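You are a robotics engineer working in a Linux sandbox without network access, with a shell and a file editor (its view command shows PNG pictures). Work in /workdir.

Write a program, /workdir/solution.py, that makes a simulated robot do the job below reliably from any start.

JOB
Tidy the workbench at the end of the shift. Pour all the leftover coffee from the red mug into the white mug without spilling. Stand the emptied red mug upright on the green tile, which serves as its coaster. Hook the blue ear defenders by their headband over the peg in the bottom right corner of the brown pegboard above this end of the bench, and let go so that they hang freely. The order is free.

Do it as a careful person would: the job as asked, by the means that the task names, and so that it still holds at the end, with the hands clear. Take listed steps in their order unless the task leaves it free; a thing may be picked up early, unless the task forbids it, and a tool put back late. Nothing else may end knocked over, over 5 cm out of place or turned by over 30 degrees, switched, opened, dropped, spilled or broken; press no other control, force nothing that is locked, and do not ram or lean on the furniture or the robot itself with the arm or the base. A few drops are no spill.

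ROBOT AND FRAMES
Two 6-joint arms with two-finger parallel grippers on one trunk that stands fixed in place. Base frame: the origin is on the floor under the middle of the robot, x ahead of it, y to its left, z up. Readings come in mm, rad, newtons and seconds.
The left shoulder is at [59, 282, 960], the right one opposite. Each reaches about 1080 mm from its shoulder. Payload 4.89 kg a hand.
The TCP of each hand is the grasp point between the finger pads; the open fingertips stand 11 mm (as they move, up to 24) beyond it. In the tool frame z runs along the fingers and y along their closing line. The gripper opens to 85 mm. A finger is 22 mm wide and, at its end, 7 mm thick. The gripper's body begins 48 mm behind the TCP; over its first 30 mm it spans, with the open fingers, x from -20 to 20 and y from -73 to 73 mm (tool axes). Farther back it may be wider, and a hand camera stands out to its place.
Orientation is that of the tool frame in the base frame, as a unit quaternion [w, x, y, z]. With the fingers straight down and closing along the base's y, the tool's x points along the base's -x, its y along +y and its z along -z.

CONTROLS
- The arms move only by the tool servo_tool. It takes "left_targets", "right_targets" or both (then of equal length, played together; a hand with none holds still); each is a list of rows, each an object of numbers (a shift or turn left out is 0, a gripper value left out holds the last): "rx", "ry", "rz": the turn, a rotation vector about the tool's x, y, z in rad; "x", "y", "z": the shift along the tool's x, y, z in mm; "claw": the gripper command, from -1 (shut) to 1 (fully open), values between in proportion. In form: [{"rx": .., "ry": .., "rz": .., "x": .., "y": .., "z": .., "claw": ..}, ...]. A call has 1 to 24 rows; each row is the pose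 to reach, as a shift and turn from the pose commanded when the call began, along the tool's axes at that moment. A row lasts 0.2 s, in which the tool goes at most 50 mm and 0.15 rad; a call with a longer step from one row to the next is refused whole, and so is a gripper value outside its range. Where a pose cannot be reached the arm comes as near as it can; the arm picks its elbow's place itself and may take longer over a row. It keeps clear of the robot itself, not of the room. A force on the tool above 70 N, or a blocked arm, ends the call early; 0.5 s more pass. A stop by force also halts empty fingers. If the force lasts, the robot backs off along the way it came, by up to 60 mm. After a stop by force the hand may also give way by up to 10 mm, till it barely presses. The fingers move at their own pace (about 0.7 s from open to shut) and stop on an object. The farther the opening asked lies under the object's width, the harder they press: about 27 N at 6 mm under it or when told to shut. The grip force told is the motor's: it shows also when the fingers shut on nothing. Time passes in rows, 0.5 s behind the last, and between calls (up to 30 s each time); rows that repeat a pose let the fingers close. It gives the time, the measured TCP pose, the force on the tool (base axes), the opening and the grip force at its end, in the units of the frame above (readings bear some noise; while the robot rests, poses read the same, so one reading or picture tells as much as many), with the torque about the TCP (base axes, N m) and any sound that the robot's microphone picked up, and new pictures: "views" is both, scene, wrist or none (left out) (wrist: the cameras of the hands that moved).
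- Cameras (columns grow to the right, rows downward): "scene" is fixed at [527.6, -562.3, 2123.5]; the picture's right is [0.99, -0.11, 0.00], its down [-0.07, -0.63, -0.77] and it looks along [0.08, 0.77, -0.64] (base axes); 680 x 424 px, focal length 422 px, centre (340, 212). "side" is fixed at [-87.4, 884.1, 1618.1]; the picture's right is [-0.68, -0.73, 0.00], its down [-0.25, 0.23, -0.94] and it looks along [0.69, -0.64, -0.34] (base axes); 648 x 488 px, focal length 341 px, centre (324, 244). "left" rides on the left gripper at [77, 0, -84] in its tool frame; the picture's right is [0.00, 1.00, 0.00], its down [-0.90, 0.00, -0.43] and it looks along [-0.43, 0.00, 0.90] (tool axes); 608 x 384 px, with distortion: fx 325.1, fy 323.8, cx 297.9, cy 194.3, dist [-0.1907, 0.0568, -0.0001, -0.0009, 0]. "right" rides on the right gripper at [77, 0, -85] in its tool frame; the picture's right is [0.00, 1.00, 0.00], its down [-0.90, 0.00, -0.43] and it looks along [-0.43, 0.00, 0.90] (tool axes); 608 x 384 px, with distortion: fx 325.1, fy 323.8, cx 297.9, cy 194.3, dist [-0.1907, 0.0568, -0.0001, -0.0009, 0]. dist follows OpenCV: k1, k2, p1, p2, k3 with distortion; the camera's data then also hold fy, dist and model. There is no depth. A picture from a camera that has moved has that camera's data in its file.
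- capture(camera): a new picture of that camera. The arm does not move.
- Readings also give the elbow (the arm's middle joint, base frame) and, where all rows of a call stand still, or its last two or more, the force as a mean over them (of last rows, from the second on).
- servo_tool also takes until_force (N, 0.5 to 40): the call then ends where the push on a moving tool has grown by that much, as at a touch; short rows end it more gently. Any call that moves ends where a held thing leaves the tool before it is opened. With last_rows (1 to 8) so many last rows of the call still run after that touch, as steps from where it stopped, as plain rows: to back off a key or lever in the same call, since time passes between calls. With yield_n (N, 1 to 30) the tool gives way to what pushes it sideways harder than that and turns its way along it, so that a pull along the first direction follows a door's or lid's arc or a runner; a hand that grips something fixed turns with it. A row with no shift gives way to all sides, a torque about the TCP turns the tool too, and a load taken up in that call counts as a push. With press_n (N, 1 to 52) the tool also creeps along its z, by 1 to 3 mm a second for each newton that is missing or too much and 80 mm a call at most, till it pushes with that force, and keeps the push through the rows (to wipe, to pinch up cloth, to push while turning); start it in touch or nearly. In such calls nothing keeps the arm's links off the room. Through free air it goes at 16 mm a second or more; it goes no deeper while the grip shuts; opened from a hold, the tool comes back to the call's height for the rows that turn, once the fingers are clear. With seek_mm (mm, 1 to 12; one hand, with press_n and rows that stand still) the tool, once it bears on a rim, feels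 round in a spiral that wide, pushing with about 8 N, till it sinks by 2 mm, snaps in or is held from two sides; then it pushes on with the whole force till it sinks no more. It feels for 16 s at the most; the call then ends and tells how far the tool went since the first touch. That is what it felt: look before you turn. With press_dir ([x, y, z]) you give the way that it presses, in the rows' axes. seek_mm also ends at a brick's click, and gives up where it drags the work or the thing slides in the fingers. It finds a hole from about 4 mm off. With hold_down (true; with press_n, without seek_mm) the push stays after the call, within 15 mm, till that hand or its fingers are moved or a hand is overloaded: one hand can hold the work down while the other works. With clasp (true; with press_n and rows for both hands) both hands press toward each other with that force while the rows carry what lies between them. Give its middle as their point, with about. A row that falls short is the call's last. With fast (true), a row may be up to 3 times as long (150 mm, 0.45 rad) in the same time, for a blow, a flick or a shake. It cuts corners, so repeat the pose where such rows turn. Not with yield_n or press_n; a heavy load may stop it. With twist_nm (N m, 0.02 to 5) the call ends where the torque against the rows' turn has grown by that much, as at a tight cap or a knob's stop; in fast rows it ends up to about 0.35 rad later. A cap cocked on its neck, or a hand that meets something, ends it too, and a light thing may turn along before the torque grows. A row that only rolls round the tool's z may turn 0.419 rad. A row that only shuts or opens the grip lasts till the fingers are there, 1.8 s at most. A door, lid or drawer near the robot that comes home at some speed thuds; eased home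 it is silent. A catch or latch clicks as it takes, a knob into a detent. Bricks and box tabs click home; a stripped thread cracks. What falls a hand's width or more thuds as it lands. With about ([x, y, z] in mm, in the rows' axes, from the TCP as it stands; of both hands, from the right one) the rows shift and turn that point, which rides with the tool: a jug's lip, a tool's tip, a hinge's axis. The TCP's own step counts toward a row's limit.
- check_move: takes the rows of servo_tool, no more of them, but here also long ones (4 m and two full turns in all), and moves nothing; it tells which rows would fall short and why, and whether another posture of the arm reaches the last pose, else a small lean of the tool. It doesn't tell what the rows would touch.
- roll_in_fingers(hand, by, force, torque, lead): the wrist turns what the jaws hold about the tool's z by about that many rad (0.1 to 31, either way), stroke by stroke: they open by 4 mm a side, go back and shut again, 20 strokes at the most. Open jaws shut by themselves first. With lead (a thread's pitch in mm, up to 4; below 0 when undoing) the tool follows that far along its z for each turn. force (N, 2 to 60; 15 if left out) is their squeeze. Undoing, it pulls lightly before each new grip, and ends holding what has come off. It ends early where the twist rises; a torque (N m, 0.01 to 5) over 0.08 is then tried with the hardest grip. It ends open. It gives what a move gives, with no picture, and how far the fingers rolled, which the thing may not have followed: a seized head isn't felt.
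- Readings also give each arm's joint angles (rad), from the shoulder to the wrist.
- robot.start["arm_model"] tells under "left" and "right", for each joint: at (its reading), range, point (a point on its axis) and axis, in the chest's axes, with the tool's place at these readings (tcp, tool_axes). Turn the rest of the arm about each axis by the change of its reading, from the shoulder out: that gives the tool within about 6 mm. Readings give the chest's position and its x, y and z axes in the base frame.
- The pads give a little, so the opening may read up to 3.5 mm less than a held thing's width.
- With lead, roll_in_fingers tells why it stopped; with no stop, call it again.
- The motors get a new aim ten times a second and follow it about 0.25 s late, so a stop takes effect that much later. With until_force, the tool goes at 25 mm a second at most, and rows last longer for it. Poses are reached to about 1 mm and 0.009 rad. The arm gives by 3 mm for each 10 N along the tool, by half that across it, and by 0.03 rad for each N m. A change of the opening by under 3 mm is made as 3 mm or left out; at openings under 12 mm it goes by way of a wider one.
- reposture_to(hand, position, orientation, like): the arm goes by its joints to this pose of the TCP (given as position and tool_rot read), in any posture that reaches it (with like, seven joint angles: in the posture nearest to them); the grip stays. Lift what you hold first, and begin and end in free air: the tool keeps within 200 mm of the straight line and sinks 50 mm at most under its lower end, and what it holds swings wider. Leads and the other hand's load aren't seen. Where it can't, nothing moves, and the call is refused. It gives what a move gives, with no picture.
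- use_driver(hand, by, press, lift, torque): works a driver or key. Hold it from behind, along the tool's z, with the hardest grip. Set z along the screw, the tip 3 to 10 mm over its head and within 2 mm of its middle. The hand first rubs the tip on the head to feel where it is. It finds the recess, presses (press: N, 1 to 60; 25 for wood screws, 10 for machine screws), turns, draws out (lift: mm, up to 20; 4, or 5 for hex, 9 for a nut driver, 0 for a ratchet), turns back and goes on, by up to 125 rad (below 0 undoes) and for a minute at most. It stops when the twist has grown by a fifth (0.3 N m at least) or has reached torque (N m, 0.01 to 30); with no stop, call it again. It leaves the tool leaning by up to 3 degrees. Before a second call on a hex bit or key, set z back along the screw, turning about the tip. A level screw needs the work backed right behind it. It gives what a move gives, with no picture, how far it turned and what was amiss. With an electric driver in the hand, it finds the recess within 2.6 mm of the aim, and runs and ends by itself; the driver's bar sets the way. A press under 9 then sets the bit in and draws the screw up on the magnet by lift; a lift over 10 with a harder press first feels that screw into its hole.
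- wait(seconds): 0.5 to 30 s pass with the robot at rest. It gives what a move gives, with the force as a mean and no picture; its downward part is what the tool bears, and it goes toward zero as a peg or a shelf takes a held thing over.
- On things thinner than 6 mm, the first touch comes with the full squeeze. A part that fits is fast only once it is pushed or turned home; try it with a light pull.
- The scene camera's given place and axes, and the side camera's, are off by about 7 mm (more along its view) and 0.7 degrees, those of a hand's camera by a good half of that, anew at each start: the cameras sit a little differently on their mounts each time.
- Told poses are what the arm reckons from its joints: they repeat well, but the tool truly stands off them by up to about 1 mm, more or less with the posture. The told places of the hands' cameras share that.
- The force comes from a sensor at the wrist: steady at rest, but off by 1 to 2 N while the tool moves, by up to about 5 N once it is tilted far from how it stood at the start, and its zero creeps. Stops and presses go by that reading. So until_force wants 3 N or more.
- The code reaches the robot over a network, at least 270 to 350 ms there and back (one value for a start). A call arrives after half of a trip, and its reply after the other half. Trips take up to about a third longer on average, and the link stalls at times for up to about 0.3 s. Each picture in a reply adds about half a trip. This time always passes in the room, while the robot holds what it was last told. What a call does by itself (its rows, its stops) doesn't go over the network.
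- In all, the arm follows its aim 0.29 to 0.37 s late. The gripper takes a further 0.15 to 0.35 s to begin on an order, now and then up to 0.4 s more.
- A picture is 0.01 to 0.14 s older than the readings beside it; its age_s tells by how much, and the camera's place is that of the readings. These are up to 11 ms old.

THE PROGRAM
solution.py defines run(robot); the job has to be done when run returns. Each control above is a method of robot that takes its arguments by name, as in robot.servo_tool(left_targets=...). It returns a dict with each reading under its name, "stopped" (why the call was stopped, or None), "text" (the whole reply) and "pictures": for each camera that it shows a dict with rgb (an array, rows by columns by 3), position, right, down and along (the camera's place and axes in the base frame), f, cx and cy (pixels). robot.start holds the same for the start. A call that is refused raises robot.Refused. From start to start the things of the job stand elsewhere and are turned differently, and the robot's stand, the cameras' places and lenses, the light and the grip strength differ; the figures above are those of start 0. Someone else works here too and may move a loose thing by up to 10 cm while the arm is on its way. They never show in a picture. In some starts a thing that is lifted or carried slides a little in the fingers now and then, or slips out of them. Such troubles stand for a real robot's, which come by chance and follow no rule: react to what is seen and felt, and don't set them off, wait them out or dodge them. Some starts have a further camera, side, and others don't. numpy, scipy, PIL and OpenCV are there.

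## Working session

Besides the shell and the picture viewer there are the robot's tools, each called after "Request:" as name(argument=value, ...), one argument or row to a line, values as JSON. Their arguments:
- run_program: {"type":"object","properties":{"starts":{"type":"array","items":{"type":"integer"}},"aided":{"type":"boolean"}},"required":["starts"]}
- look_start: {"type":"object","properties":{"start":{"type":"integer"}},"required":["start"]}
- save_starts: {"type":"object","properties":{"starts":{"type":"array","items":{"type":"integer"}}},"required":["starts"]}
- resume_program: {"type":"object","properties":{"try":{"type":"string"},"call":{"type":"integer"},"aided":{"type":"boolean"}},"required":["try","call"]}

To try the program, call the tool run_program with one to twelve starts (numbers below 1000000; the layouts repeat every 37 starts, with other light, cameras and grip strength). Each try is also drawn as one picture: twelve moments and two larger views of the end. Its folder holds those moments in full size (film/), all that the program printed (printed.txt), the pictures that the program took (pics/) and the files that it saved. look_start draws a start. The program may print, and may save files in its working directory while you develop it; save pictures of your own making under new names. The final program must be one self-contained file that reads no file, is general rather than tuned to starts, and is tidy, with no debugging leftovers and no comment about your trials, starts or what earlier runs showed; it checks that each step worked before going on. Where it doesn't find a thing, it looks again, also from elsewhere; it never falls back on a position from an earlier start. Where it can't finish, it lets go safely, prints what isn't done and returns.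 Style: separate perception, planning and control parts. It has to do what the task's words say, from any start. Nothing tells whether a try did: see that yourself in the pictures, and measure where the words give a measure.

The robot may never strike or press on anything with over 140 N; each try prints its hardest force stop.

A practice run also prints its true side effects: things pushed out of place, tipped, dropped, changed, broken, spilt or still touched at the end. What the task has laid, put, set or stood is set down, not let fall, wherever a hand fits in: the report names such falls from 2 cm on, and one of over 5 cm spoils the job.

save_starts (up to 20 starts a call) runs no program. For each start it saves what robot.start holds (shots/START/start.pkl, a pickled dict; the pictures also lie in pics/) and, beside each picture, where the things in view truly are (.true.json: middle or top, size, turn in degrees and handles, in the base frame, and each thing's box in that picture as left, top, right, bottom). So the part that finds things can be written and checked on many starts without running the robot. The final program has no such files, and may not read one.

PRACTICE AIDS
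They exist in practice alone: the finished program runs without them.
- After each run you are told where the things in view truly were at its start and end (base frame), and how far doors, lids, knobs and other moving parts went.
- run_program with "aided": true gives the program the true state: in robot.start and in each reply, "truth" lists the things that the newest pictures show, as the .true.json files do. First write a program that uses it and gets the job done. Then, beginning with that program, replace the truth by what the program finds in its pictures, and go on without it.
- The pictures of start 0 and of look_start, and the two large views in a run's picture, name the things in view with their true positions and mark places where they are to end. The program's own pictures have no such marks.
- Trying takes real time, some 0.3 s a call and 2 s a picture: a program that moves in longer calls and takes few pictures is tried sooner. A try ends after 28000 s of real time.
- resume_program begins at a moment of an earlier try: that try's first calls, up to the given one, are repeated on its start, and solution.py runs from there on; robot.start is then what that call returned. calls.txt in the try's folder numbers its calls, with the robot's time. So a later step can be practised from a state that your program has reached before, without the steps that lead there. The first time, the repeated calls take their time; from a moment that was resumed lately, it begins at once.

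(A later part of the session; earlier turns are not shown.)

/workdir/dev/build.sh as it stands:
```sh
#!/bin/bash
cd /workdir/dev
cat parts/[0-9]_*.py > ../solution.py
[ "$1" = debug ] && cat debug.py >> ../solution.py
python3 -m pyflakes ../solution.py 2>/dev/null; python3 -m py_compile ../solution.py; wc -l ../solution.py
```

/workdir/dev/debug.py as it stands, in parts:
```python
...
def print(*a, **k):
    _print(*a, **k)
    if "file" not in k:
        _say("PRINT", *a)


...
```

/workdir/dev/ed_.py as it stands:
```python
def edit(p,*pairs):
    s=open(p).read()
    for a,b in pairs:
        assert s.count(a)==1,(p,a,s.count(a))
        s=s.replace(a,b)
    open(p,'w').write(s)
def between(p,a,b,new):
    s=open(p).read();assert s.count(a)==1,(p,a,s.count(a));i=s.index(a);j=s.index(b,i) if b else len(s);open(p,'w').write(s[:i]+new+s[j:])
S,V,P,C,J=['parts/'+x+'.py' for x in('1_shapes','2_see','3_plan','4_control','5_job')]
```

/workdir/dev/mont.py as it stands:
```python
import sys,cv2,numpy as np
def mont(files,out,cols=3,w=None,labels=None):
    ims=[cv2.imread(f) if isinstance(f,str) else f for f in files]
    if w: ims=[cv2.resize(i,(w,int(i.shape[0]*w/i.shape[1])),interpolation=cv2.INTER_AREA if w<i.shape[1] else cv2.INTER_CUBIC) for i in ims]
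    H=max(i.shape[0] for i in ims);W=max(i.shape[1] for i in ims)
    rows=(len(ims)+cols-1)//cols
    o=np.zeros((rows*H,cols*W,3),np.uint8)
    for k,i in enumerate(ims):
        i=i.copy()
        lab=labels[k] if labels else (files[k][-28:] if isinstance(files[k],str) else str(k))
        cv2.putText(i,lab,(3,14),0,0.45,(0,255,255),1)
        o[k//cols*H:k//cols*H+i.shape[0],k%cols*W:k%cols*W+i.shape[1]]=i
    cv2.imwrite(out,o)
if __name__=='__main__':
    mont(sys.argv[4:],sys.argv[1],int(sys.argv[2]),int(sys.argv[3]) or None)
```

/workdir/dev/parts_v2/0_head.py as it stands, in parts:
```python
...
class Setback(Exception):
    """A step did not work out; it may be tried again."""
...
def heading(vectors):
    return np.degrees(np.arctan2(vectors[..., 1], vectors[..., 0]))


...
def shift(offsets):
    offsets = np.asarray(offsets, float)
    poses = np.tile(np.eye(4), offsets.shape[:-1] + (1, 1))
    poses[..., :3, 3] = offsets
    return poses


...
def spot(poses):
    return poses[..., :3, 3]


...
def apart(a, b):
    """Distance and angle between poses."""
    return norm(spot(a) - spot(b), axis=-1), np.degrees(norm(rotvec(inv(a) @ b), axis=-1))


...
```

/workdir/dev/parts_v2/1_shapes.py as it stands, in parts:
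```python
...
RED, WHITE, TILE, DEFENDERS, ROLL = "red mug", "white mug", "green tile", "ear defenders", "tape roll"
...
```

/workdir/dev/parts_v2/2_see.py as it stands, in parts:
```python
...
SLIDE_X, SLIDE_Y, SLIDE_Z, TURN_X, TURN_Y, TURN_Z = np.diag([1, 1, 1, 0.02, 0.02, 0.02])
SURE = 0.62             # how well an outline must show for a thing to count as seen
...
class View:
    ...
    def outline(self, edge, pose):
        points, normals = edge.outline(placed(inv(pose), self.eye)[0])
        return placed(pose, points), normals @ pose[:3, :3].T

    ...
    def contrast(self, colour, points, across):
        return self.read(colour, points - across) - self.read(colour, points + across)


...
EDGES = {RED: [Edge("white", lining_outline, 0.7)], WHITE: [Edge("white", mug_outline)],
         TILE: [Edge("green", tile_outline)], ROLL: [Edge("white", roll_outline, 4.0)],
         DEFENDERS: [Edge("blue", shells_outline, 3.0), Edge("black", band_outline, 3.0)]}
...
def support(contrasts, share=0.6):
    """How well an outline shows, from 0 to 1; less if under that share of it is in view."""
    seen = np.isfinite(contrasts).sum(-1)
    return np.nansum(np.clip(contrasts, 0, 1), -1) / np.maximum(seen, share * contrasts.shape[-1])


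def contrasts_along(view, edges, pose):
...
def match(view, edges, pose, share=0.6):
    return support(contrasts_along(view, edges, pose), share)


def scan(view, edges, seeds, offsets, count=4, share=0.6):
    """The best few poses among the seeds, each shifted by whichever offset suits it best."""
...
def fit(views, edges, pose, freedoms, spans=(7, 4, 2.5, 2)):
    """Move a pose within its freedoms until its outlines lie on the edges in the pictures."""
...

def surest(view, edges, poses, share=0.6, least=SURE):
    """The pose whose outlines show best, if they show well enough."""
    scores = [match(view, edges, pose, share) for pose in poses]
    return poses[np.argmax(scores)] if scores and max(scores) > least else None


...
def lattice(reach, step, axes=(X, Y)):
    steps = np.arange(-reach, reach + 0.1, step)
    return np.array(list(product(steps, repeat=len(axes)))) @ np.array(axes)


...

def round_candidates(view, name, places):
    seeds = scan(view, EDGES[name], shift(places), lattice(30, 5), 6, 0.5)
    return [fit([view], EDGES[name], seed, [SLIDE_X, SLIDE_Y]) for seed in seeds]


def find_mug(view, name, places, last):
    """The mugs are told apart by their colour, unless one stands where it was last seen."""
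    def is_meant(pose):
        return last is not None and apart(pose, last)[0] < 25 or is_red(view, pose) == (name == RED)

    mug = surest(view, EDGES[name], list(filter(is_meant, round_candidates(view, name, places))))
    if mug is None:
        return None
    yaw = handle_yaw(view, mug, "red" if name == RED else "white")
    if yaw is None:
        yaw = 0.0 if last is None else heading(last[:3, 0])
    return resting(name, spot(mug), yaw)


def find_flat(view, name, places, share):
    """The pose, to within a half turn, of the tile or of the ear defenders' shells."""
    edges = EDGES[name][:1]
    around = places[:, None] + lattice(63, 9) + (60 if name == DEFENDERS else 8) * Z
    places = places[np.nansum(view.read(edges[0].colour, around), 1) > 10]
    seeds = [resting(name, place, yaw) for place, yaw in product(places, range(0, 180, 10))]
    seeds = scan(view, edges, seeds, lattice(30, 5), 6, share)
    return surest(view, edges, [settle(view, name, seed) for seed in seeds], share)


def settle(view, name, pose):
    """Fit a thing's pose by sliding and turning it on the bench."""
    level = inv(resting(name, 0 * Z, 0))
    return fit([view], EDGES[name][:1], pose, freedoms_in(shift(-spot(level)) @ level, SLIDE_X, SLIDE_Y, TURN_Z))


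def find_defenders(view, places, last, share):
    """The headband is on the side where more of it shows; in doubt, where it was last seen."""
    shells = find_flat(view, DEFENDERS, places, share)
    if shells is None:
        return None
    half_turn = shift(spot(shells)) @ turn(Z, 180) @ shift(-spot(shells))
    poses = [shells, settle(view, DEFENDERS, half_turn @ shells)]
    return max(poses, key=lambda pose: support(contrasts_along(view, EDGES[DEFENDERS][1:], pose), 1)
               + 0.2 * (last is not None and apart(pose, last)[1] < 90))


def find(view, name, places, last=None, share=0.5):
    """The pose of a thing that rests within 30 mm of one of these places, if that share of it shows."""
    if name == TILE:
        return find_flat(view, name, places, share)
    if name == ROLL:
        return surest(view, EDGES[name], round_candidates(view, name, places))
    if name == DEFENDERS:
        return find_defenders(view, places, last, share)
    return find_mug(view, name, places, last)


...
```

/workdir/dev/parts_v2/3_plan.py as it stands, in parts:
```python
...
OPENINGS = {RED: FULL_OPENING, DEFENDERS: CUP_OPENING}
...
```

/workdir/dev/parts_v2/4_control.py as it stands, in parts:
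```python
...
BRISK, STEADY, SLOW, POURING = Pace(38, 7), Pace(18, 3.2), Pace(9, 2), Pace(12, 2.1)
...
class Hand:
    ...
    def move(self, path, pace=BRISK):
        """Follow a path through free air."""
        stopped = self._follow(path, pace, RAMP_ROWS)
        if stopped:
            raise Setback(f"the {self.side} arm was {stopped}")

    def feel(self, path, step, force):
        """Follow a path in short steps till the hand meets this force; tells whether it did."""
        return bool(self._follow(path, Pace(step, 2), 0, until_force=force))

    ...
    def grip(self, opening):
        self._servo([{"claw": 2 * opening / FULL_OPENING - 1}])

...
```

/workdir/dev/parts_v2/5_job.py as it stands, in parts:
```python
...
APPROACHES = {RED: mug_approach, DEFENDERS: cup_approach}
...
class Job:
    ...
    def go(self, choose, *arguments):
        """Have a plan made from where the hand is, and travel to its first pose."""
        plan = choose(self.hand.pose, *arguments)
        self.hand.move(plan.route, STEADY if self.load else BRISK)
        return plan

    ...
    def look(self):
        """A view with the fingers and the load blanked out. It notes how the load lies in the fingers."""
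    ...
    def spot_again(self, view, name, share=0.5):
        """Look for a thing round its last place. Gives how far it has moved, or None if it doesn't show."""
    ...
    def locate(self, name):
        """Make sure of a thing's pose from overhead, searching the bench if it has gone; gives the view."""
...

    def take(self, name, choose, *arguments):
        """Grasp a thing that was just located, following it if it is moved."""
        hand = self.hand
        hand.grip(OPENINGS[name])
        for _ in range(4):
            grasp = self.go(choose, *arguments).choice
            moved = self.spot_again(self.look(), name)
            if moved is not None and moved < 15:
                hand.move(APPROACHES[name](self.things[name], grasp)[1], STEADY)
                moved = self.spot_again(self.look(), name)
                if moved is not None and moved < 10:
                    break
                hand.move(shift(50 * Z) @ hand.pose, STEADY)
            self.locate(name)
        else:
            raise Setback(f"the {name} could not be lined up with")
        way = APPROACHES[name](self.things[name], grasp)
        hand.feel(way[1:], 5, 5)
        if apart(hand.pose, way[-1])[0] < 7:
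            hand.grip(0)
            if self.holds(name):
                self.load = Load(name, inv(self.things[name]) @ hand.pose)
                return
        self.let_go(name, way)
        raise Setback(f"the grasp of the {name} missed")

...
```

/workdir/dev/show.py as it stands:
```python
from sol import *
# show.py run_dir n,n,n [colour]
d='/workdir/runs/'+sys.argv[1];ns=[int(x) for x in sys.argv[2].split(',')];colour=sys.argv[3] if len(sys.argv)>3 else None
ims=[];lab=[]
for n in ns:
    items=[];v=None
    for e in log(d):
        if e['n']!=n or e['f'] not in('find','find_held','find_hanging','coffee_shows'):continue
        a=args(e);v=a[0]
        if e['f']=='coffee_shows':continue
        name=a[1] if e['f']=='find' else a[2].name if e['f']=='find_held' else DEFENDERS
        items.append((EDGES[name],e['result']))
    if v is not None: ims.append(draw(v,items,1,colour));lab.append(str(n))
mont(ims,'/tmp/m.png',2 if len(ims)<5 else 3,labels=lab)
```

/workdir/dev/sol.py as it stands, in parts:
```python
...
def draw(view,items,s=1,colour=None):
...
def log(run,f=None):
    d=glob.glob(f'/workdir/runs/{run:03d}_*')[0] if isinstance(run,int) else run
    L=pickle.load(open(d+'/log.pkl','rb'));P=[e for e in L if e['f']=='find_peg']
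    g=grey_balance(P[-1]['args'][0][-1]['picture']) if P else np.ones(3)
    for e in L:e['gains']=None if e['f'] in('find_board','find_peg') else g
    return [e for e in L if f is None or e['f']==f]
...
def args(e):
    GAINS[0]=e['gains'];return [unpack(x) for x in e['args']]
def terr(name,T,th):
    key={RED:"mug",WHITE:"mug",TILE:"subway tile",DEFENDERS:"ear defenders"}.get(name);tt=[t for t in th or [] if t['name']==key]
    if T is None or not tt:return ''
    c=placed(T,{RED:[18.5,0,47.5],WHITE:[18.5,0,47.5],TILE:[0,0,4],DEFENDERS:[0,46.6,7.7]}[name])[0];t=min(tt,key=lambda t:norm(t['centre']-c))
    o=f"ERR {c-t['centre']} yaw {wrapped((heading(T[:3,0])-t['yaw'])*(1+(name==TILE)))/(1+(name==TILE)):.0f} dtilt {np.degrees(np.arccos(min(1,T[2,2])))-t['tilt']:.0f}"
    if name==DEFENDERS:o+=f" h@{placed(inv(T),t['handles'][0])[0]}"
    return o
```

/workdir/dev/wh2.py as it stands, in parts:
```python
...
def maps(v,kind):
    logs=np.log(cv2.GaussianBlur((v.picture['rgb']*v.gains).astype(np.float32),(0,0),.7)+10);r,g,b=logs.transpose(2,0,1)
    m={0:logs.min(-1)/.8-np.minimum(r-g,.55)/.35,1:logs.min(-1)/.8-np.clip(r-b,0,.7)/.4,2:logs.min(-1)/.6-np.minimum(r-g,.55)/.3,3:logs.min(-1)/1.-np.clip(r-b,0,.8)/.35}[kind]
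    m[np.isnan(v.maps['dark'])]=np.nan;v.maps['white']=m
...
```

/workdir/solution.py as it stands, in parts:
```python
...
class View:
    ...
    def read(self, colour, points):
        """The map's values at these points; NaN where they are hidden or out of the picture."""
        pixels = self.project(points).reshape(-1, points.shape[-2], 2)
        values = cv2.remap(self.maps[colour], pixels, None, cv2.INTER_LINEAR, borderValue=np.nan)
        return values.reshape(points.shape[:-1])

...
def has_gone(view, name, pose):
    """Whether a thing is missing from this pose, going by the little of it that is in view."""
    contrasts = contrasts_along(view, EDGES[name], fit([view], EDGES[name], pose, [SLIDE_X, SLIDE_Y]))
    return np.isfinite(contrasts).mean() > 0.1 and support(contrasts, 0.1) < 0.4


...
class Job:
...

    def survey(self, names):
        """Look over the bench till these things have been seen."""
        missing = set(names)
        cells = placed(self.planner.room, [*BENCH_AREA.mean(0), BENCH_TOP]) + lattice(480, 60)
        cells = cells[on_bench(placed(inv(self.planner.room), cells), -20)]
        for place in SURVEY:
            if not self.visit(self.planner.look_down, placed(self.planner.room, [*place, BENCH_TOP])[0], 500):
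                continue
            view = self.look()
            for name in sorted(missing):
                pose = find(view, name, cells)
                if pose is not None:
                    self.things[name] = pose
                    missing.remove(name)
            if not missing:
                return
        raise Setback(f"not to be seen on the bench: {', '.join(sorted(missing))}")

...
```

View /tmp/m.png

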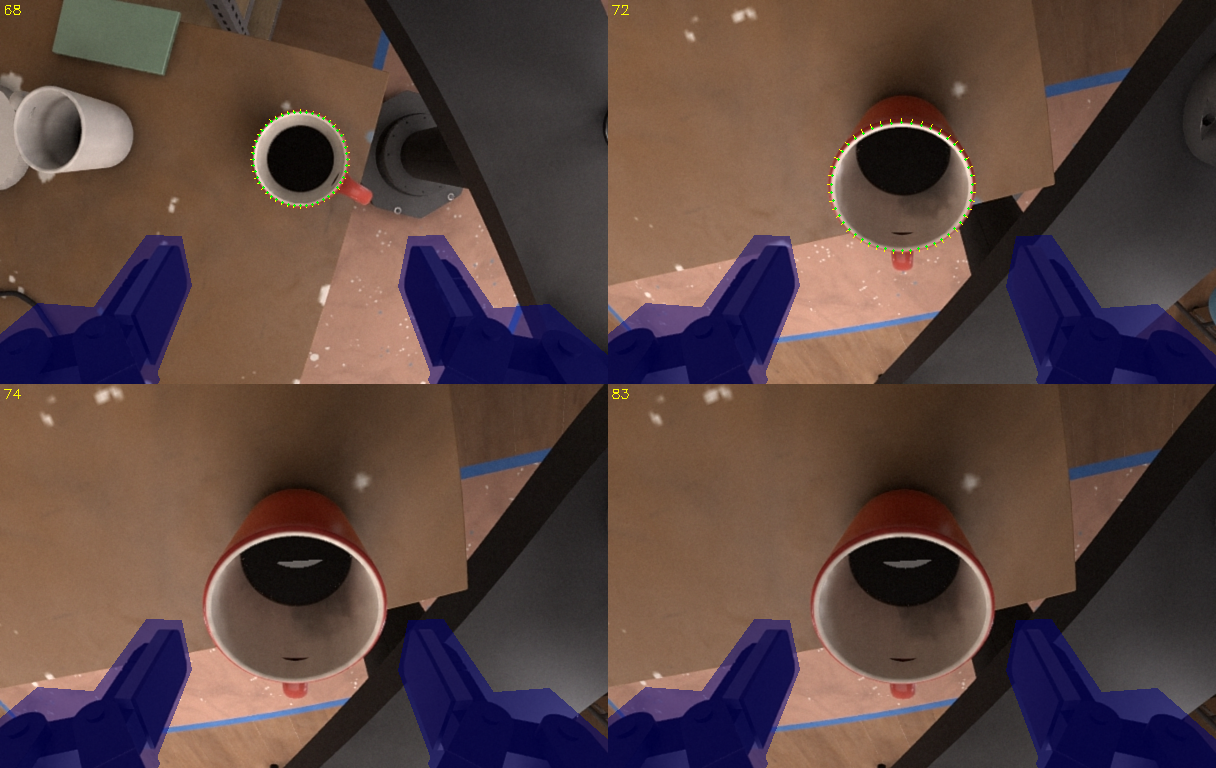

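```bash
cd /workdir/dev; export OMP_NUM_THREADS=1; cat > t5.py <<'E'
from sol import *
for e in log('/workdir/runs/035_start42','find'):
    if e['n'] in (74,83):
        v,name,places,last,share=args(e)
        seeds = scan(v, EDGES[name], shift(places), lattice(30, 5), 6, 0.5)
        print(e['n'],[spot(s) for s in seeds])
        c=round_candidates(v,name,places)
        print([(spot(p),round(match(v,EDGES[name],p),2)) for p in c])
        p=fit([v],EDGES[name],last,[SLIDE_X,SLIDE_Y]);print(spot(p),match(v,EDGES[name],p), contrasts_along(v,EDGES[name],p))
        P,N=v.outline(EDGES[name][0],p)
        for a in (1.5,2,3,4.5): print(a,support(v.contrast('white',P,a*N),.5))
        ims=[draw(v,[(EDGES[name],p)],1),cv2.cvtColor(np.clip((np.nan_to_num(v.maps['white'])-np.nanmin(v.maps['white']))*40,0,255).astype(np.uint8),cv2.COLOR_GRAY2BGR)]
mont(ims,'/tmp/m.png',2)
E
python t5.py
```

```text
74 [array([ 392.8, -133.8,  860. ]), array([ 352.8, -278.8,  860. ]), array([ 397.8, -128.8,  860. ]), array([ 357.8, -168.8,  860. ]), array([ 352.8, -288.8,  860. ]), array([ 337.8, -258.8,  860. ])]
[(array([ 398.6, -132.5,  860. ]), np.float64(0.3)), (array([ 354. , -278.7,  860. ]), np.float64(0.22)), (array([ 399.1, -131.8,  860. ]), np.float64(0.32)), (array([ 355.7, -169.7,  860. ]), np.float64(0.28)), (array([ 355.6, -290.7,  860. ]), np.float64(0.27)), (array([ 340.3, -265.8,  860. ]), np.float64(0.17))]
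[ 368.  -198.2  860. ] 0.9335478146870931 [1.5 1.4 0.7 0.8 0.8 0.9 1.1 1.3 2.5 2.6 2.2 1.3 2.6 2.9 3.4 3.6 3.7 4.  4.1 4.3 4.5 4.6 4.5 4.5 4.6 4.4 4.4 4.6 4.5 4.3 4.1 4.1 4.  3.8 3.4 2.7 2.  1.9 1.4 1.8 1.3 1.1 0.9 0.8 0.3 0.3 0.3 2.2]
1.5 0.8556416829427084
2 0.7547062238057455
3 0.547667662302653
4.5 0.46606604258219403
83 [array([ 392.9, -134. ,  860. ]), array([ 352.9, -279. ,  860. ]), array([ 357.9, -169. ,  860. ]), array([ 397.9, -129. ,  860. ]), array([ 357.9, -319. ,  860. ]), array([ 337.9, -259. ,  860. ])]
[(array([ 399. , -132.8,  860. ]), np.float64(0.32)), (array([ 353.7, -279. ,  860. ]), np.float64(0.22)), (array([ 355.3, -169.4,  860. ]), np.float64(0.3)), (array([ 400.8, -132.8,  860. ]), np.float64(0.32)), (array([ 356.6, -321.5,  860. ]), np.float64(0.3)), (array([ 339.9, -265.8,  860. ]), np.float64(0.21))]
[ 367.6 -198.5  860. ] 0.8977629343668619 [ 1.5  1.1  0.6  0.7  0.8  1.   1.   1.5  2.6  2.6  2.2  1.8  2.8  3.4  3.6  3.9  4.   4.1  4.3  4.5  4.7  4.6  4.5  4.5  4.5  4.6  4.5  4.6  4.4  4.1  4.   3.9  3.7  3.3  3.   2.1  1.9  1.5  0.8
  1.2  1.   0.8  0.5  0.4 -0.   0.2  0.3  1.7]
1.5 0.8410940170288086
2 0.7452139059702555
3 0.5432163079579672
4.5 0.475891908009847
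```

View /tmp/m.png

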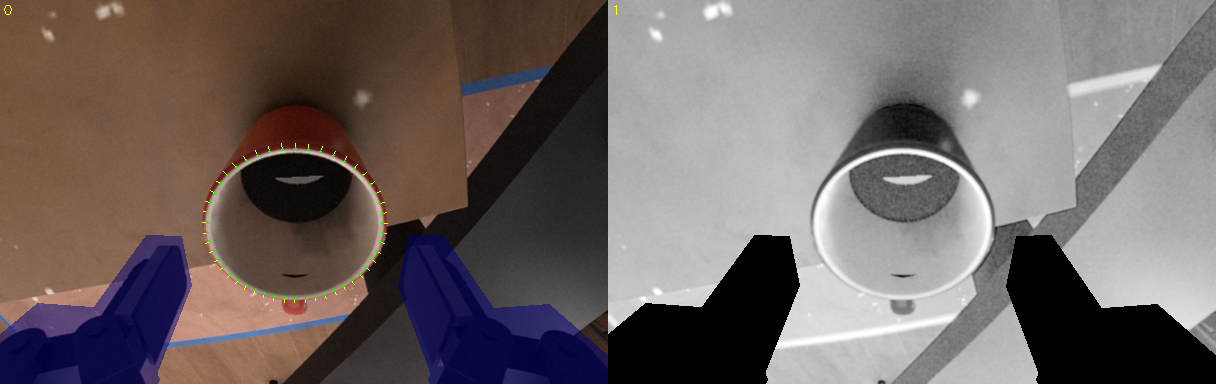

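```bash
cd /workdir/runs; for s in 66 70; do echo == $s; grep -n -A22 "go .* hang " 035_start$s/trace.txt | head -48 | cut -c1-200; done; echo == 67; grep -n -B12 -A22 "PRINT Trying" 035_start67/trace.txt | cut -c1-200
```

```text
== 66
36:[73s #44] go right hang [ 823.3 -409.7 1515.5] (17, 0) plan 0.3s
37-[88s #48] find_held ear defenders 0.88 d [-1.5  0.8  1. ] rot [-0.5 -3.4 -0.2]  0.4s
38-[92s #50] find_held ear defenders 0.86 d [ 0.4  0.1 -0.1] rot [-0.3  1.3 -0.1]  0.3s
39-[98s #52]    {'until_force': 6} [880.2, -468.3, 1515.0] F [0.1, 1.5, -2.8] w 50.8 stopped in row 8 (right hand): the force on the tool changed by as much as was asked; the commanded pose now l []
40-[98s #53] find_held ear defenders 0.86 d [ 0.5 -0.6 -0.2] rot [-0.2  0.4 -0.1]  0.4s
41-[103s #55]    {'until_force': 4} [875.8, -462.9, 1486.2] F [-0.9, 2.1, 0.2] w 50.8 stopped in row 12 (right hand): the force on the tool changed by as much as was asked; the commanded pose now  []
42-[103s #56] find_held ear defenders 0.87 d [-0.4  0.3  0.5] rot [-0.3  1.1 -0.2]  0.4s
43-[103s #57] find_held ear defenders 0.87 d [-0.   0.2  0.4] rot [-0.1  3.2 -0.3]  0.4s
44-[113s #59]    {'until_force': 6} [803.0, -388.7, 1530.6] F [-0.3, 1.3, -3.3] w 50.8 None []
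45-[113s #59] PRINT Trying again: the headband did not come to bear on the peg.
46:[113s #60] go right hang [ 821.  -408.  1513.5] (17, 0) plan 0.2s
47-[116s #62] find_held ear defenders 0.89 d [ 0.2 -0.2 -0.3] rot [ 0.2  0.7 -0.1]  0.3s
48-[119s #64] find_held ear defenders 0.88 d [-0.1  0.1 -0.1] rot [-0.1  0.6 -0. ]  0.4s
49-[126s #66]    {'until_force': 6} [891.7, -479.1, 1514.5] F [-1.8, 3.8, -2.6] w 50.8 stopped in row 13 (right hand): the force on the tool changed by as much as was asked; the commanded pose now  []
50-[126s #67] find_held ear defenders 0.88 d [-0.1 -0.1  0.1] rot [-0.  -1.7  0.1]  0.4s
51-[132s #69]    {'until_force': 4} [887.2, -474.3, 1479.1] F [-0.1, 2.0, -2.9] w 50.8 stopped in row 14 (right hand): the force on the tool changed by as much as was asked; the commanded pose now  []
52-[132s #70] find_held ear defenders 0.90 d [ 0.1 -0.2 -0.4] rot [ 0.2 -3.3  0.2]  0.3s
53-[134s #71]    {} [887.2, -474.2, 1479.1] F [-0.2, 2.4, -1.1] w 61.1 None []
54-[138s #73] find_hanging 0.95 apex [-28.7  -3.1   5.8] cups [ -44.6    9.3 -129.7]  0.0s
55-[140s #74]    {} [817.7, -403.2, 1482.7] F [0.3, 0.8, -1.1] w 85.2 None []
56-[140s #75] go right look_down [ 619.2 -157.8 1114.6] at [ 619.2 -157.8 1114.6] z [0.17, -0.29, -0.94] plan 0.3s
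57-[149s #78] find white mug [ 644.3 -196.5  860. ] yaw -111 0.97  0.2s
58-[149s #79] go right look_down [ 394.  -135.3 1114.6] at [ 394.  -135.3 1114.6] z [-0.06, -0.33, -0.94] plan 0.3s
59-[153s #81] find red mug [ 387.7 -183.1  860. ] yaw -96 1.00  0.2s
60-[158s #82]    {} [394.1, -135.5, 1115.4] F [-0.4, 1.0, -0.3] w 85.2 None []
61-[158s #83] go right pick_to_turn [ 387.7 -183.1 1028. ] at [ 0.  0. 63.] z [0.0, 0.0, -1.0] plan 0.2s
62-[161s #85] find red mug [ 387.5 -182.   860. ] yaw -96 0.91  0.2s
63-[164s #87] find red mug [ 387.3 -181.3  860. ] yaw -96 0.84  0.2s
64-[168s #88]    {'until_force': 5} [387.1, -180.5, 922.5] F [0.0, -0.6, 0.2] w 85.2 None []
65-[171s #89]    {} [387.6, -180.5, 924.2] F [0.4, 0.9, 3.7] w 77.2 None []
66-[182s #92]    {'until_force': 4} [386.6, -180.2, 924.5] F [-0.6, -0.1, 1.1] w 76.9 stopped in row 4 (right hand): the force on the tool changed by as much as was asked; the commanded pose now l []
67-[183s #93]    {} [385.8, -180.6, 924.4] F [0.0, -0.5, 0.5] w 85.2 None []
68-[186s #95] go right approach_flip [ 399.5  -63.2 1285.2] at [ 399.5  -63.2 1285.2] z [-0.36, 0.92, -0.14] plan 0.2s
== 70
33:[72s #38] go left hang [ 869.2  343.3 1517. ] (12, 0) plan 0.5s
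34-[88s #42] find_held ear defenders 0.85 d [-0.9  0.3  6.5] rot [-0.1  0.9 -0.1]  0.4s
35-[91s #44] find_held ear defenders 0.85 d [ 0.2 -0.1 -1.1] rot [-0.1 -4.9  0. ]  0.3s
36-[97s #46]    {'until_force': 6} [939.5, 342.9, 1517.9] F [-1.4, 2.4, -3.4] w 50.8 stopped in row 4 (left hand): the force on the tool changed by as much as was asked; the commanded pose now li []
37-[97s #47] find_held ear defenders 0.84 d [ 0.8  0.  -0.1] rot [-0.2  1.  -0.1]  0.3s
38-[97s #48] find_held ear defenders 0.86 d [-0.4  0.2  0.2] rot [-0.   1.  -0.2]  0.4s
39-[105s #50]    {'until_force': 6} [835.5, 344.5, 1526.9] F [-1.7, 2.5, -2.3] w 50.8 None []
40-[105s #50] PRINT Trying again: the headband did not come to bear on the peg.
41:[105s #51] go left hang [ 864.3  343.  1518.7] (17, 0) plan 0.3s
42-[108s #53] find_held ear defenders 0.85 d [11.2 -0.2 -0.1] rot [ 0.4 12.5  0.2]  0.3s
43-[112s #55] find_held ear defenders 0.85 d [-1.3 -0.1  1.8] rot [ 0.2 -0.4  0.1]  0.3s
44-[120s #57]    {'until_force': 6} [962.5, 341.7, 1525.9] F [-3.1, 2.3, -2.7] w 50.8 stopped in row 14 (left hand): the force on the tool changed by as much as was asked; the commanded pose now l []
45-[120s #58] find_held ear defenders 0.85 d [-0.1 -0.2  0.1] rot [-0.1 -4.  -0. ]  0.4s
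46-[126s #60]    {'until_force': 4} [954.9, 342.7, 1488.9] F [-1.1, 2.5, 0.5] w 50.8 stopped in row 15 (left hand): the force on the tool changed by as much as was asked; the commanded pose now l []
47-[126s #61] find_held ear defenders 0.81 d [ 2.2 -0.2 -1.8] rot [ 0.1 -2.   0.2]  0.4s
48-[129s #62]    {} [955.1, 342.6, 1488.8] F [-2.0, 2.7, -0.6] w 61.2 None []
49-[132s #64] find_hanging 0.89 apex [-25.3  -1.4   6.4] cups [ -40.8    2.6 -129.6]  0.0s
50-[134s #65]    {} [855.8, 341.8, 1476.1] F [-1.4, 2.3, -0.9] w 85.3 None []
51-[134s #66] go left look_down [ 734.9  281.9 1114.6] at [ 734.9  281.9 1114.6] z [0.17, -0.29, -0.94] plan 0.2s
52-[143s #69] find white mug [755.7 245.9 860. ] yaw 96 0.93  0.2s
53-[143s #70] go left look_down [ 541.4  244.7 1114.6] at [ 541.4  244.7 1114.6] z [-0.06, -0.33, -0.94] plan 0.2s
54-[148s #72] find red mug [532.5 201.3 860. ] yaw 3 1.00  0.2s
55-[148s #73] go left approach_flip [ 399.4   63.  1285.4] at [ 399.4   63.  1285.4] z [-0.36, -0.92, -0.14] plan 0.2s
56-[157s #75]    reposture {'hand': 'left', 'position': [575.0884642259196, 63.003239451301795, 1353.6733934261968], 'orientation': [0.3119826354485403, 0.4706250715165179, -0.45602375379387633, 0.687
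57-[157s #76] go left look_down [ 453.9  229.9 1101.2] at [ 453.9  229.9 1101.2] z [0.49, -0.18, -0.85] plan 0.2s
58-[162s #78] find red mug [531.4 201.9 860. ] yaw 6 1.00  0.1s
59-[162s #78] find white mug [754.8 246.4 860. ] yaw 93 0.72  0.1s
60-[164s #79]    {} [453.8, 228.4, 1100.9] F [0.1, 0.8, 0.1] w 85.3 None []
61-[164s #80] go left pick_to_pour [471.  195.5 997.5] at [-3.8  0.  49.4] z [0.94, 0.0, -0.34] plan 1.1s
62-[169s #82] find red mug [532.2 202.  860. ] yaw 6 1.00  0.2s
63-[172s #84] find red mug [532.3 201.6 860. ] yaw 6 1.00  0.2s
== 67
78-[233s #107] coffee_shows False 0.0s
79-[242s #111] go left peek [ 392.9   60.4 1034. ] at [ 392.9   60.4 1034. ] z [0.75, -0.59, -0.3] plan 0.4s
80-[249s #113] find_held red mug 0.99 d [ 0.4 -0.   0.6] rot [-0.   0.4 -0. ]  0.1s
81-[249s #113] find green tile [593.6 145.3 860. ] yaw 79 0.74  0.2s
82-[249s #114] go left stand [ 591.7  146.3 1035. ] 337.9135678970845 plan 0.3s
83-[257s #117] find_held red mug 0.97 d [ 0.1 -0.   0.2] rot [-0.   0.1  0. ]  0.2s
84-[264s #119]    {'until_force': 4} [591.7, 146.5, 917.6] F [-0.6, 2.5, 1.5] w 76.3 stopped in row 10 (left hand): the force on the tool changed by as much as was asked; the commanded pose now l []
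85-[264s #120] find_held red mug 0.94 d [-0.   0.  -0.1] rot [ 0.  -0.1  0. ]  0.1s
86-[266s #121]    {} [591.6, 146.5, 917.6] F [-1.4, 2.4, 1.5] w 85.2 None []
87-[270s #123] go left look_down [ 515.1  173.8 1101.2] at [ 515.1  173.8 1101.2] z [0.49, -0.18, -0.85] plan 0.2s
88-[273s #125] find red mug [594.4 146.5 868. ] yaw -21 1.00  0.1s
89-[273s #125] find green tile [590.6 127.3 860. ] yaw 79 0.97  0.3s
90:[273s #125] PRINT Trying again: the red mug doesn't stand in the middle of the tile.
91-[273s #126] go left approach_flip [ 575.1   63.1 1353.8] at [ 575.1   63.1 1353.8] z [0.36, -0.92, 0.14] plan 0.3s
92-[281s #128]    reposture {'hand': 'left', 'position': [399.4191561669937, 63.10323945130182, 1285.476755487837], 'orientation': [-0.4706250715165179, -0.3119826354485403, 0.687910759629763, -0.4560
93-[281s #129] go left look_down [ 631.1  345.3 1114.6] at [ 631.1  345.3 1114.6] z [-0.26, -0.21, -0.94] plan 0.3s
94-[286s #131] find white mug [597.4 311.3 860. ] yaw 159 0.95  0.2s
95-[286s #132] go left look_down [ 616.4  184.6 1114.6] at [ 616.4  184.6 1114.6] z [-0.17, -0.29, -0.94] plan 0.3s
96-[290s #134] find red mug [594.  142.2 868. ] yaw -21 0.97  0.1s
97-[290s #134] find white mug [598.1 310.6 860. ] yaw 159 1.00  0.2s
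98-[292s #135]    {} [616.6, 184.1, 1114.6] F [-0.4, -0.7, 0.5] w 85.2 None []
99-[292s #136] go left pick_to_stand [ 594.   142.2 1036. ] at [ 0.  0. 63.] z [0.0, 0.0, -1.0] plan 0.5s
100-[297s #138] find red mug [593.3 143.  868. ] yaw -21 1.00  0.1s
101-[300s #140] find red mug [593.3 143.3 868. ] yaw -21 1.00  0.1s
102-[305s #141]    {'until_force': 5} [593.0, 143.5, 930.8] F [0.8, -1.2, 0.6] w 85.2 None []
103-[307s #142]    {} [592.9, 143.5, 931.5] F [1.1, -1.9, 2.4] w 77.3 None []
104-[310s #144] find_held red mug 0.90 d [1.5 0.3 0.1] rot [0.  0.8 0. ]  0.1s
105-[314s #146] find_held red mug 0.89 d [0.1 0.  0.1] rot [-0.   0.1 -0. ]  0.1s
106-[314s #148] go left peek [ 602.9  236.6 1049.5] at [ 602.9  236.6 1049.5] z [0.16, 0.4, -0.9] plan 0.5s
107-[320s #150] find_held red mug 0.90 d [-0.4 -0.  -0.1] rot [ 0.  -0.2  0. ]  0.1s
108-[320s #150] find green tile [587.3 121.7 860. ] yaw 79 0.98  0.3s
109-[320s #151] go left stand [ 587.3  121.4 1049.6] -22.15484378392955 plan 0.4s
110-[328s #154] find_held red mug 0.91 d [0.2 0.  0.2] rot [-0.   0.2 -0. ]  0.1s
111-[334s #156]    {'until_force': 4} [587.0, 121.6, 932.4] F [1.3, -1.1, -2.4] w 76.8 stopped in row 9 (left hand): the force on the tool changed by as much as was asked; the commanded pose now li []
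112-[334s #157] find_held red mug 0.92 d [ 0.1 -0.  -0. ] rot [0.  0.1 0. ]  0.1s
```

```bash
cd /workdir/dev; export OMP_NUM_THREADS=1; grep -n "tile" ../runs/035_start67/trace.txt | cut -c1-150; python show.py 035_start67 113,125,150; cp /tmp/m.png /tmp/m1.png; python show.py 035_start70 42,44,47,53,55,58; cp /tmp/m.png /tmp/m2.png;  python show.py 035_start66 50,53,56,64,67,70; cp /tmp/m.png /tmp/m3.png
```

```text
14:[30s #19] find green tile None  0.6s
20:[36s #22] find green tile [591.3 120.3 860. ] yaw 79 0.99  1.1s
81:[249s #113] find green tile [593.6 145.3 860. ] yaw 79 0.74  0.2s
89:[273s #125] find green tile [590.6 127.3 860. ] yaw 79 0.97  0.3s
90:[273s #125] PRINT Trying again: the red mug doesn't stand in the middle of the tile.
108:[320s #150] find green tile [587.3 121.7 860. ] yaw 79 0.98  0.3s
116:[344s #162] find green tile [589.4 120.3 860. ] yaw 79 0.94  0.3s
```

View /tmp/m1.png

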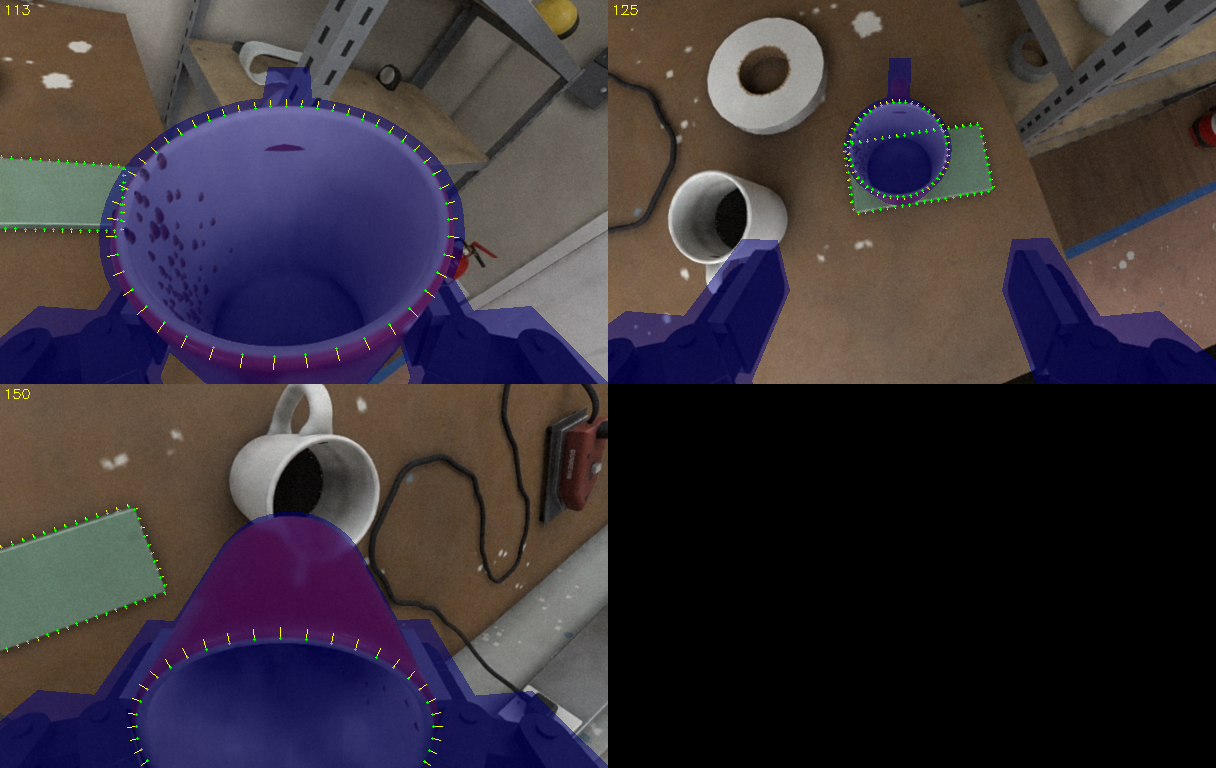

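View /tmp/m2.png

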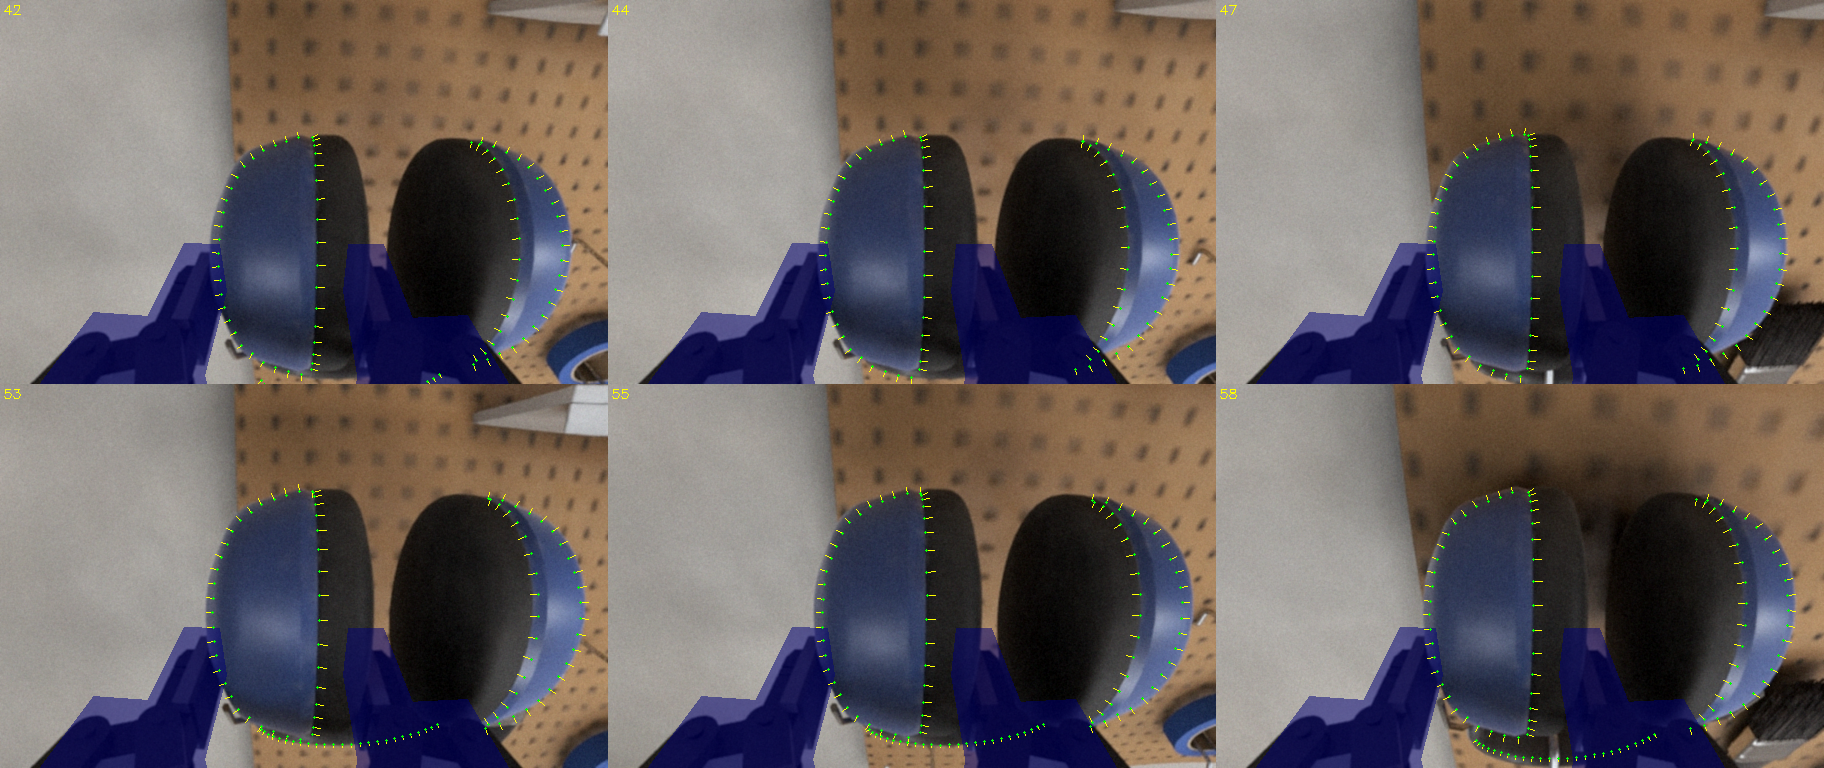

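View /tmp/m3.png

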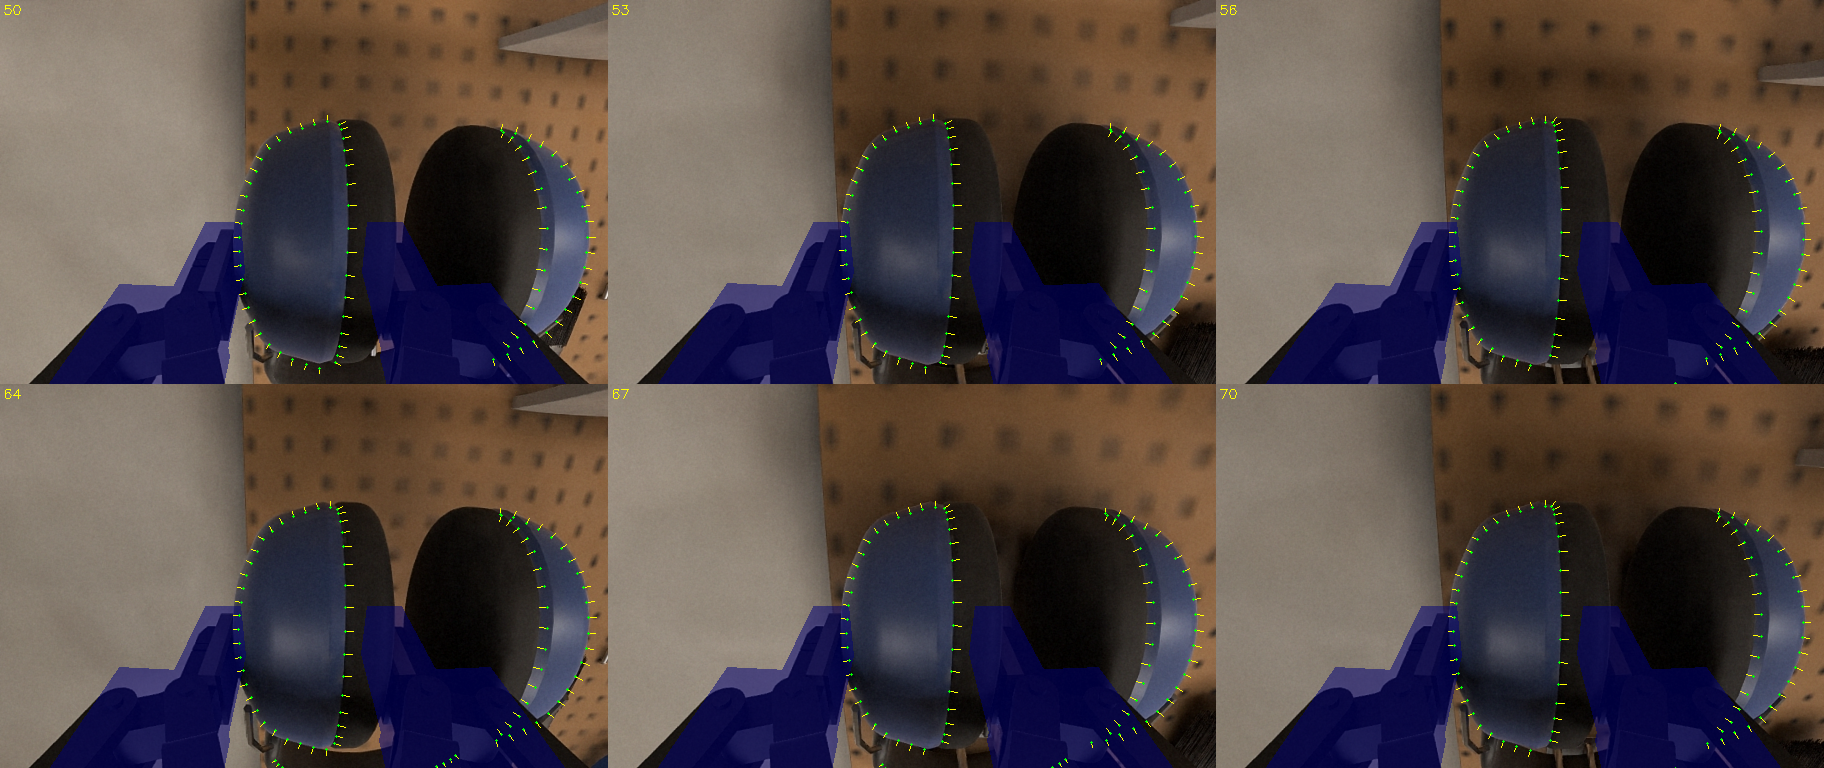

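```bash
cd /workdir/dev; export OMP_NUM_THREADS=1; cat > /tmp/e.py <<'E'
from ed_ import *
edit(V,('''def surest(view, edges, poses, share=0.6, least=SURE):
    """The pose whose outlines show best, if they show well enough."""
    scores = [match(view, edges, pose, share) for pose in poses]
    return poses[np.argmax(scores)] if scores and max(scores) > least else None
''','''def surest(view, edges, poses, share=0.6, least=SURE, last=None):
    """The pose whose outlines show best, if they show well enough; in doubt, the one nearer to the last."""
    best, best_score = None, 0
    for pose in poses:
        score = match(view, edges, pose, share)
        doubt = 0 if last is None else min(0.1, apart(pose, last)[0] / 150)
        if score > least and score - doubt > best_score:
            best, best_score = pose, score - doubt
    return best
'''),
('''def round_candidates(view, name, places):
    seeds = scan(view, EDGES[name], shift(places), lattice(30, 5), 6, 0.5)
    return [fit([view], EDGES[name], seed, [SLIDE_X, SLIDE_Y]) for seed in seeds]
''','''def round_candidates(view, name, places, last):
    seeds = scan(view, EDGES[name], shift(places), lattice(30, 5), 6, 0.5) + ([] if last is None else [last])
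    return [fit([view], EDGES[name], seed, [SLIDE_X, SLIDE_Y]) for seed in seeds]
'''),
("list(filter(is_meant, round_candidates(view, name, places))))","filter(is_meant, round_candidates(view, name, places, last)))"),
('''def find_flat(view, name, places, share):''','''def find_flat(view, name, places, last, share):'''),
('''    seeds = scan(view, edges, seeds, lattice(30, 5), 6, share)
    return surest(view, edges, [settle(view, name, seed) for seed in seeds], share)
''','''    seeds = scan(view, edges, seeds, lattice(30, 5), 6, share) + ([] if last is None else [last])
    return surest(view, edges, [settle(view, name, seed) for seed in seeds], share, last=last)
'''),
("find_flat(view, DEFENDERS, places, share)","find_flat(view, DEFENDERS, places, last, share)"),
("        return find_flat(view, name, places, share)","        return find_flat(view, name, places, last, share)"),
("round_candidates(view, name, places))\n    if name == DEF","round_candidates(view, name, places, last))\n    if name == DEF"))
edit(J,('''    def take(self, name, choose, *arguments):
        """Grasp a thing that was just located, following it if it is moved."""
        hand = self.hand
        hand.grip(OPENINGS[name])
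        for _ in range(4):
            grasp = self.go(choose, *arguments).choice
            moved = self.spot_again(self.look(), name)
            if moved is not None and moved < 15:
                hand.move(APPROACHES[name](self.things[name], grasp)[1], STEADY)
                moved = self.spot_again(self.look(), name)
                if moved is not None and moved < 10:
                    break
                hand.move(shift(50 * Z) @ hand.pose, STEADY)
            self.locate(name)
        else:
            raise Setback(f"the {name} could not be lined up with")
        way = APPROACHES[name](self.things[name], grasp)
        hand.feel(way[1:], 5, 5)
''','''    def line_up(self, name, choose, *arguments):
        """Bring the open hand close to a thing that was just located, following it if it is moved.

        Gives the poses that lead to the grasp.
        """
        shows_up_close = True
        for _ in range(4):
            grasp = self.go(choose, *arguments).choice
            moved = self.spot_again(self.look(), name)
            if moved is not None and moved < 15:
                self.hand.move(APPROACHES[name](self.things[name], grasp)[1], STEADY)
                moved = self.spot_again(self.look(), name)
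                if (not shows_up_close) if moved is None else moved < 10:
                    return APPROACHES[name](self.things[name], grasp)
                self.hand.move(shift(50 * Z) @ self.hand.pose, STEADY)
                last = self.things[name]
                self.locate(name)
                shows_up_close = moved is not None or apart(self.things[name], last)[0] > 10
            else:
                self.locate(name)
        raise Setback(f"the {name} could not be lined up with")

    def take(self, name, choose, *arguments):
        """Grasp a thing that was just located."""
        hand = self.hand
        hand.grip(OPENINGS[name])
        way = self.line_up(name, choose, *arguments)
        hand.feel(way[1:], 5, 5)
'''))
E
PYTHONPATH=. python /tmp/e.py
cat > regress.py <<'E'
from sol import *
# regress.py run_prefix...: re-run logged finds, show differences
n=0
for d in sorted(sum([glob.glob(f'/workdir/runs/{p}*') for p in sys.argv[1:]],[])):
    if not os.path.exists(d+'/log.pkl'): continue
    for e in log(d,'find'):
        a=args(e)
        if len(a)<4: continue
        r=find(*a);o=e['result'];n+=1
        if (r is None)!=(o is None) or r is not None and (apart(r,o)[0]>1.5 or apart(r,o)[1]%179>3 and apart(r,o)[1]<177):
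            f=lambda T:'None' if T is None else f'{spot(T)} {heading(T[:3,0]):.0f} {match(a[0],EDGES[a[1]],T):.2f} {terr(a[1],T,e["truth"])}'
            print(os.path.basename(d),e['n'],a[1],'old',f(o),'new',f(r),flush=True)
print(n)
E
(python regress.py 035 > /tmp/r1.txt &  python regress.py 033 034 > /tmp/r2.txt; wait); cat /tmp/r1.txt | grep -v "start42"; grep -c start42 /tmp/r1.txt; cat /tmp/r2.txt
```

```text
035_start66 134 green tile old [ 475.3 -332.7  860. ] 65 0.88  new [ 474.4 -334.7  860. ] 65 0.91 
035_start67 113 green tile old [593.6 145.3 860. ] 79 0.74  new [588.5 120.8 860. ] 79 0.70 
281
28
376
```

```bash
cd /workdir/dev; export OMP_NUM_THREADS=1; cat > /tmp/e.py <<'E'
from ed_ import *
s=open(J).read()
a=s.index("    def line_up(");b=s.index("    def take(")
s=s[:a]+'''    def line_up(self, name, choose, *arguments):
        """Bring the open hand close to a thing, following it if it is moved; gives the way to the grasp."""
        for _ in range(4):
            grasp = self.go(choose, *arguments).choice
            if self.stays(name, 15):
                self.hand.move(APPROACHES[name](self.things[name], grasp)[1], STEADY)
                if self.stays(name, 10):
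                    return APPROACHES[name](self.things[name], grasp)
                self.hand.move(shift(50 * Z) @ self.hand.pose, STEADY)
            self.locate(name)
        raise Setback(f"the {name} could not be lined up with")

'''+s[b:]
open(J,'w').write(s)
edit(J,('''    def survey(self, names):''','''    def stays(self, name, leeway):
        """Whether a thing is still within so many mm and degrees of where it was last seen."""
        view = self.look()
        moved = self.spot_again(view, name)
        return not has_gone(view, name, self.things[name]) if moved is None else moved < leeway

    def survey(self, names):'''))
E
PYTHONPATH=. python /tmp/e.py; ./build.sh debug; python -c "import ast;ast.parse(open('/workdir/solution.py').read())"
```

```text
1865 ../solution.py
```

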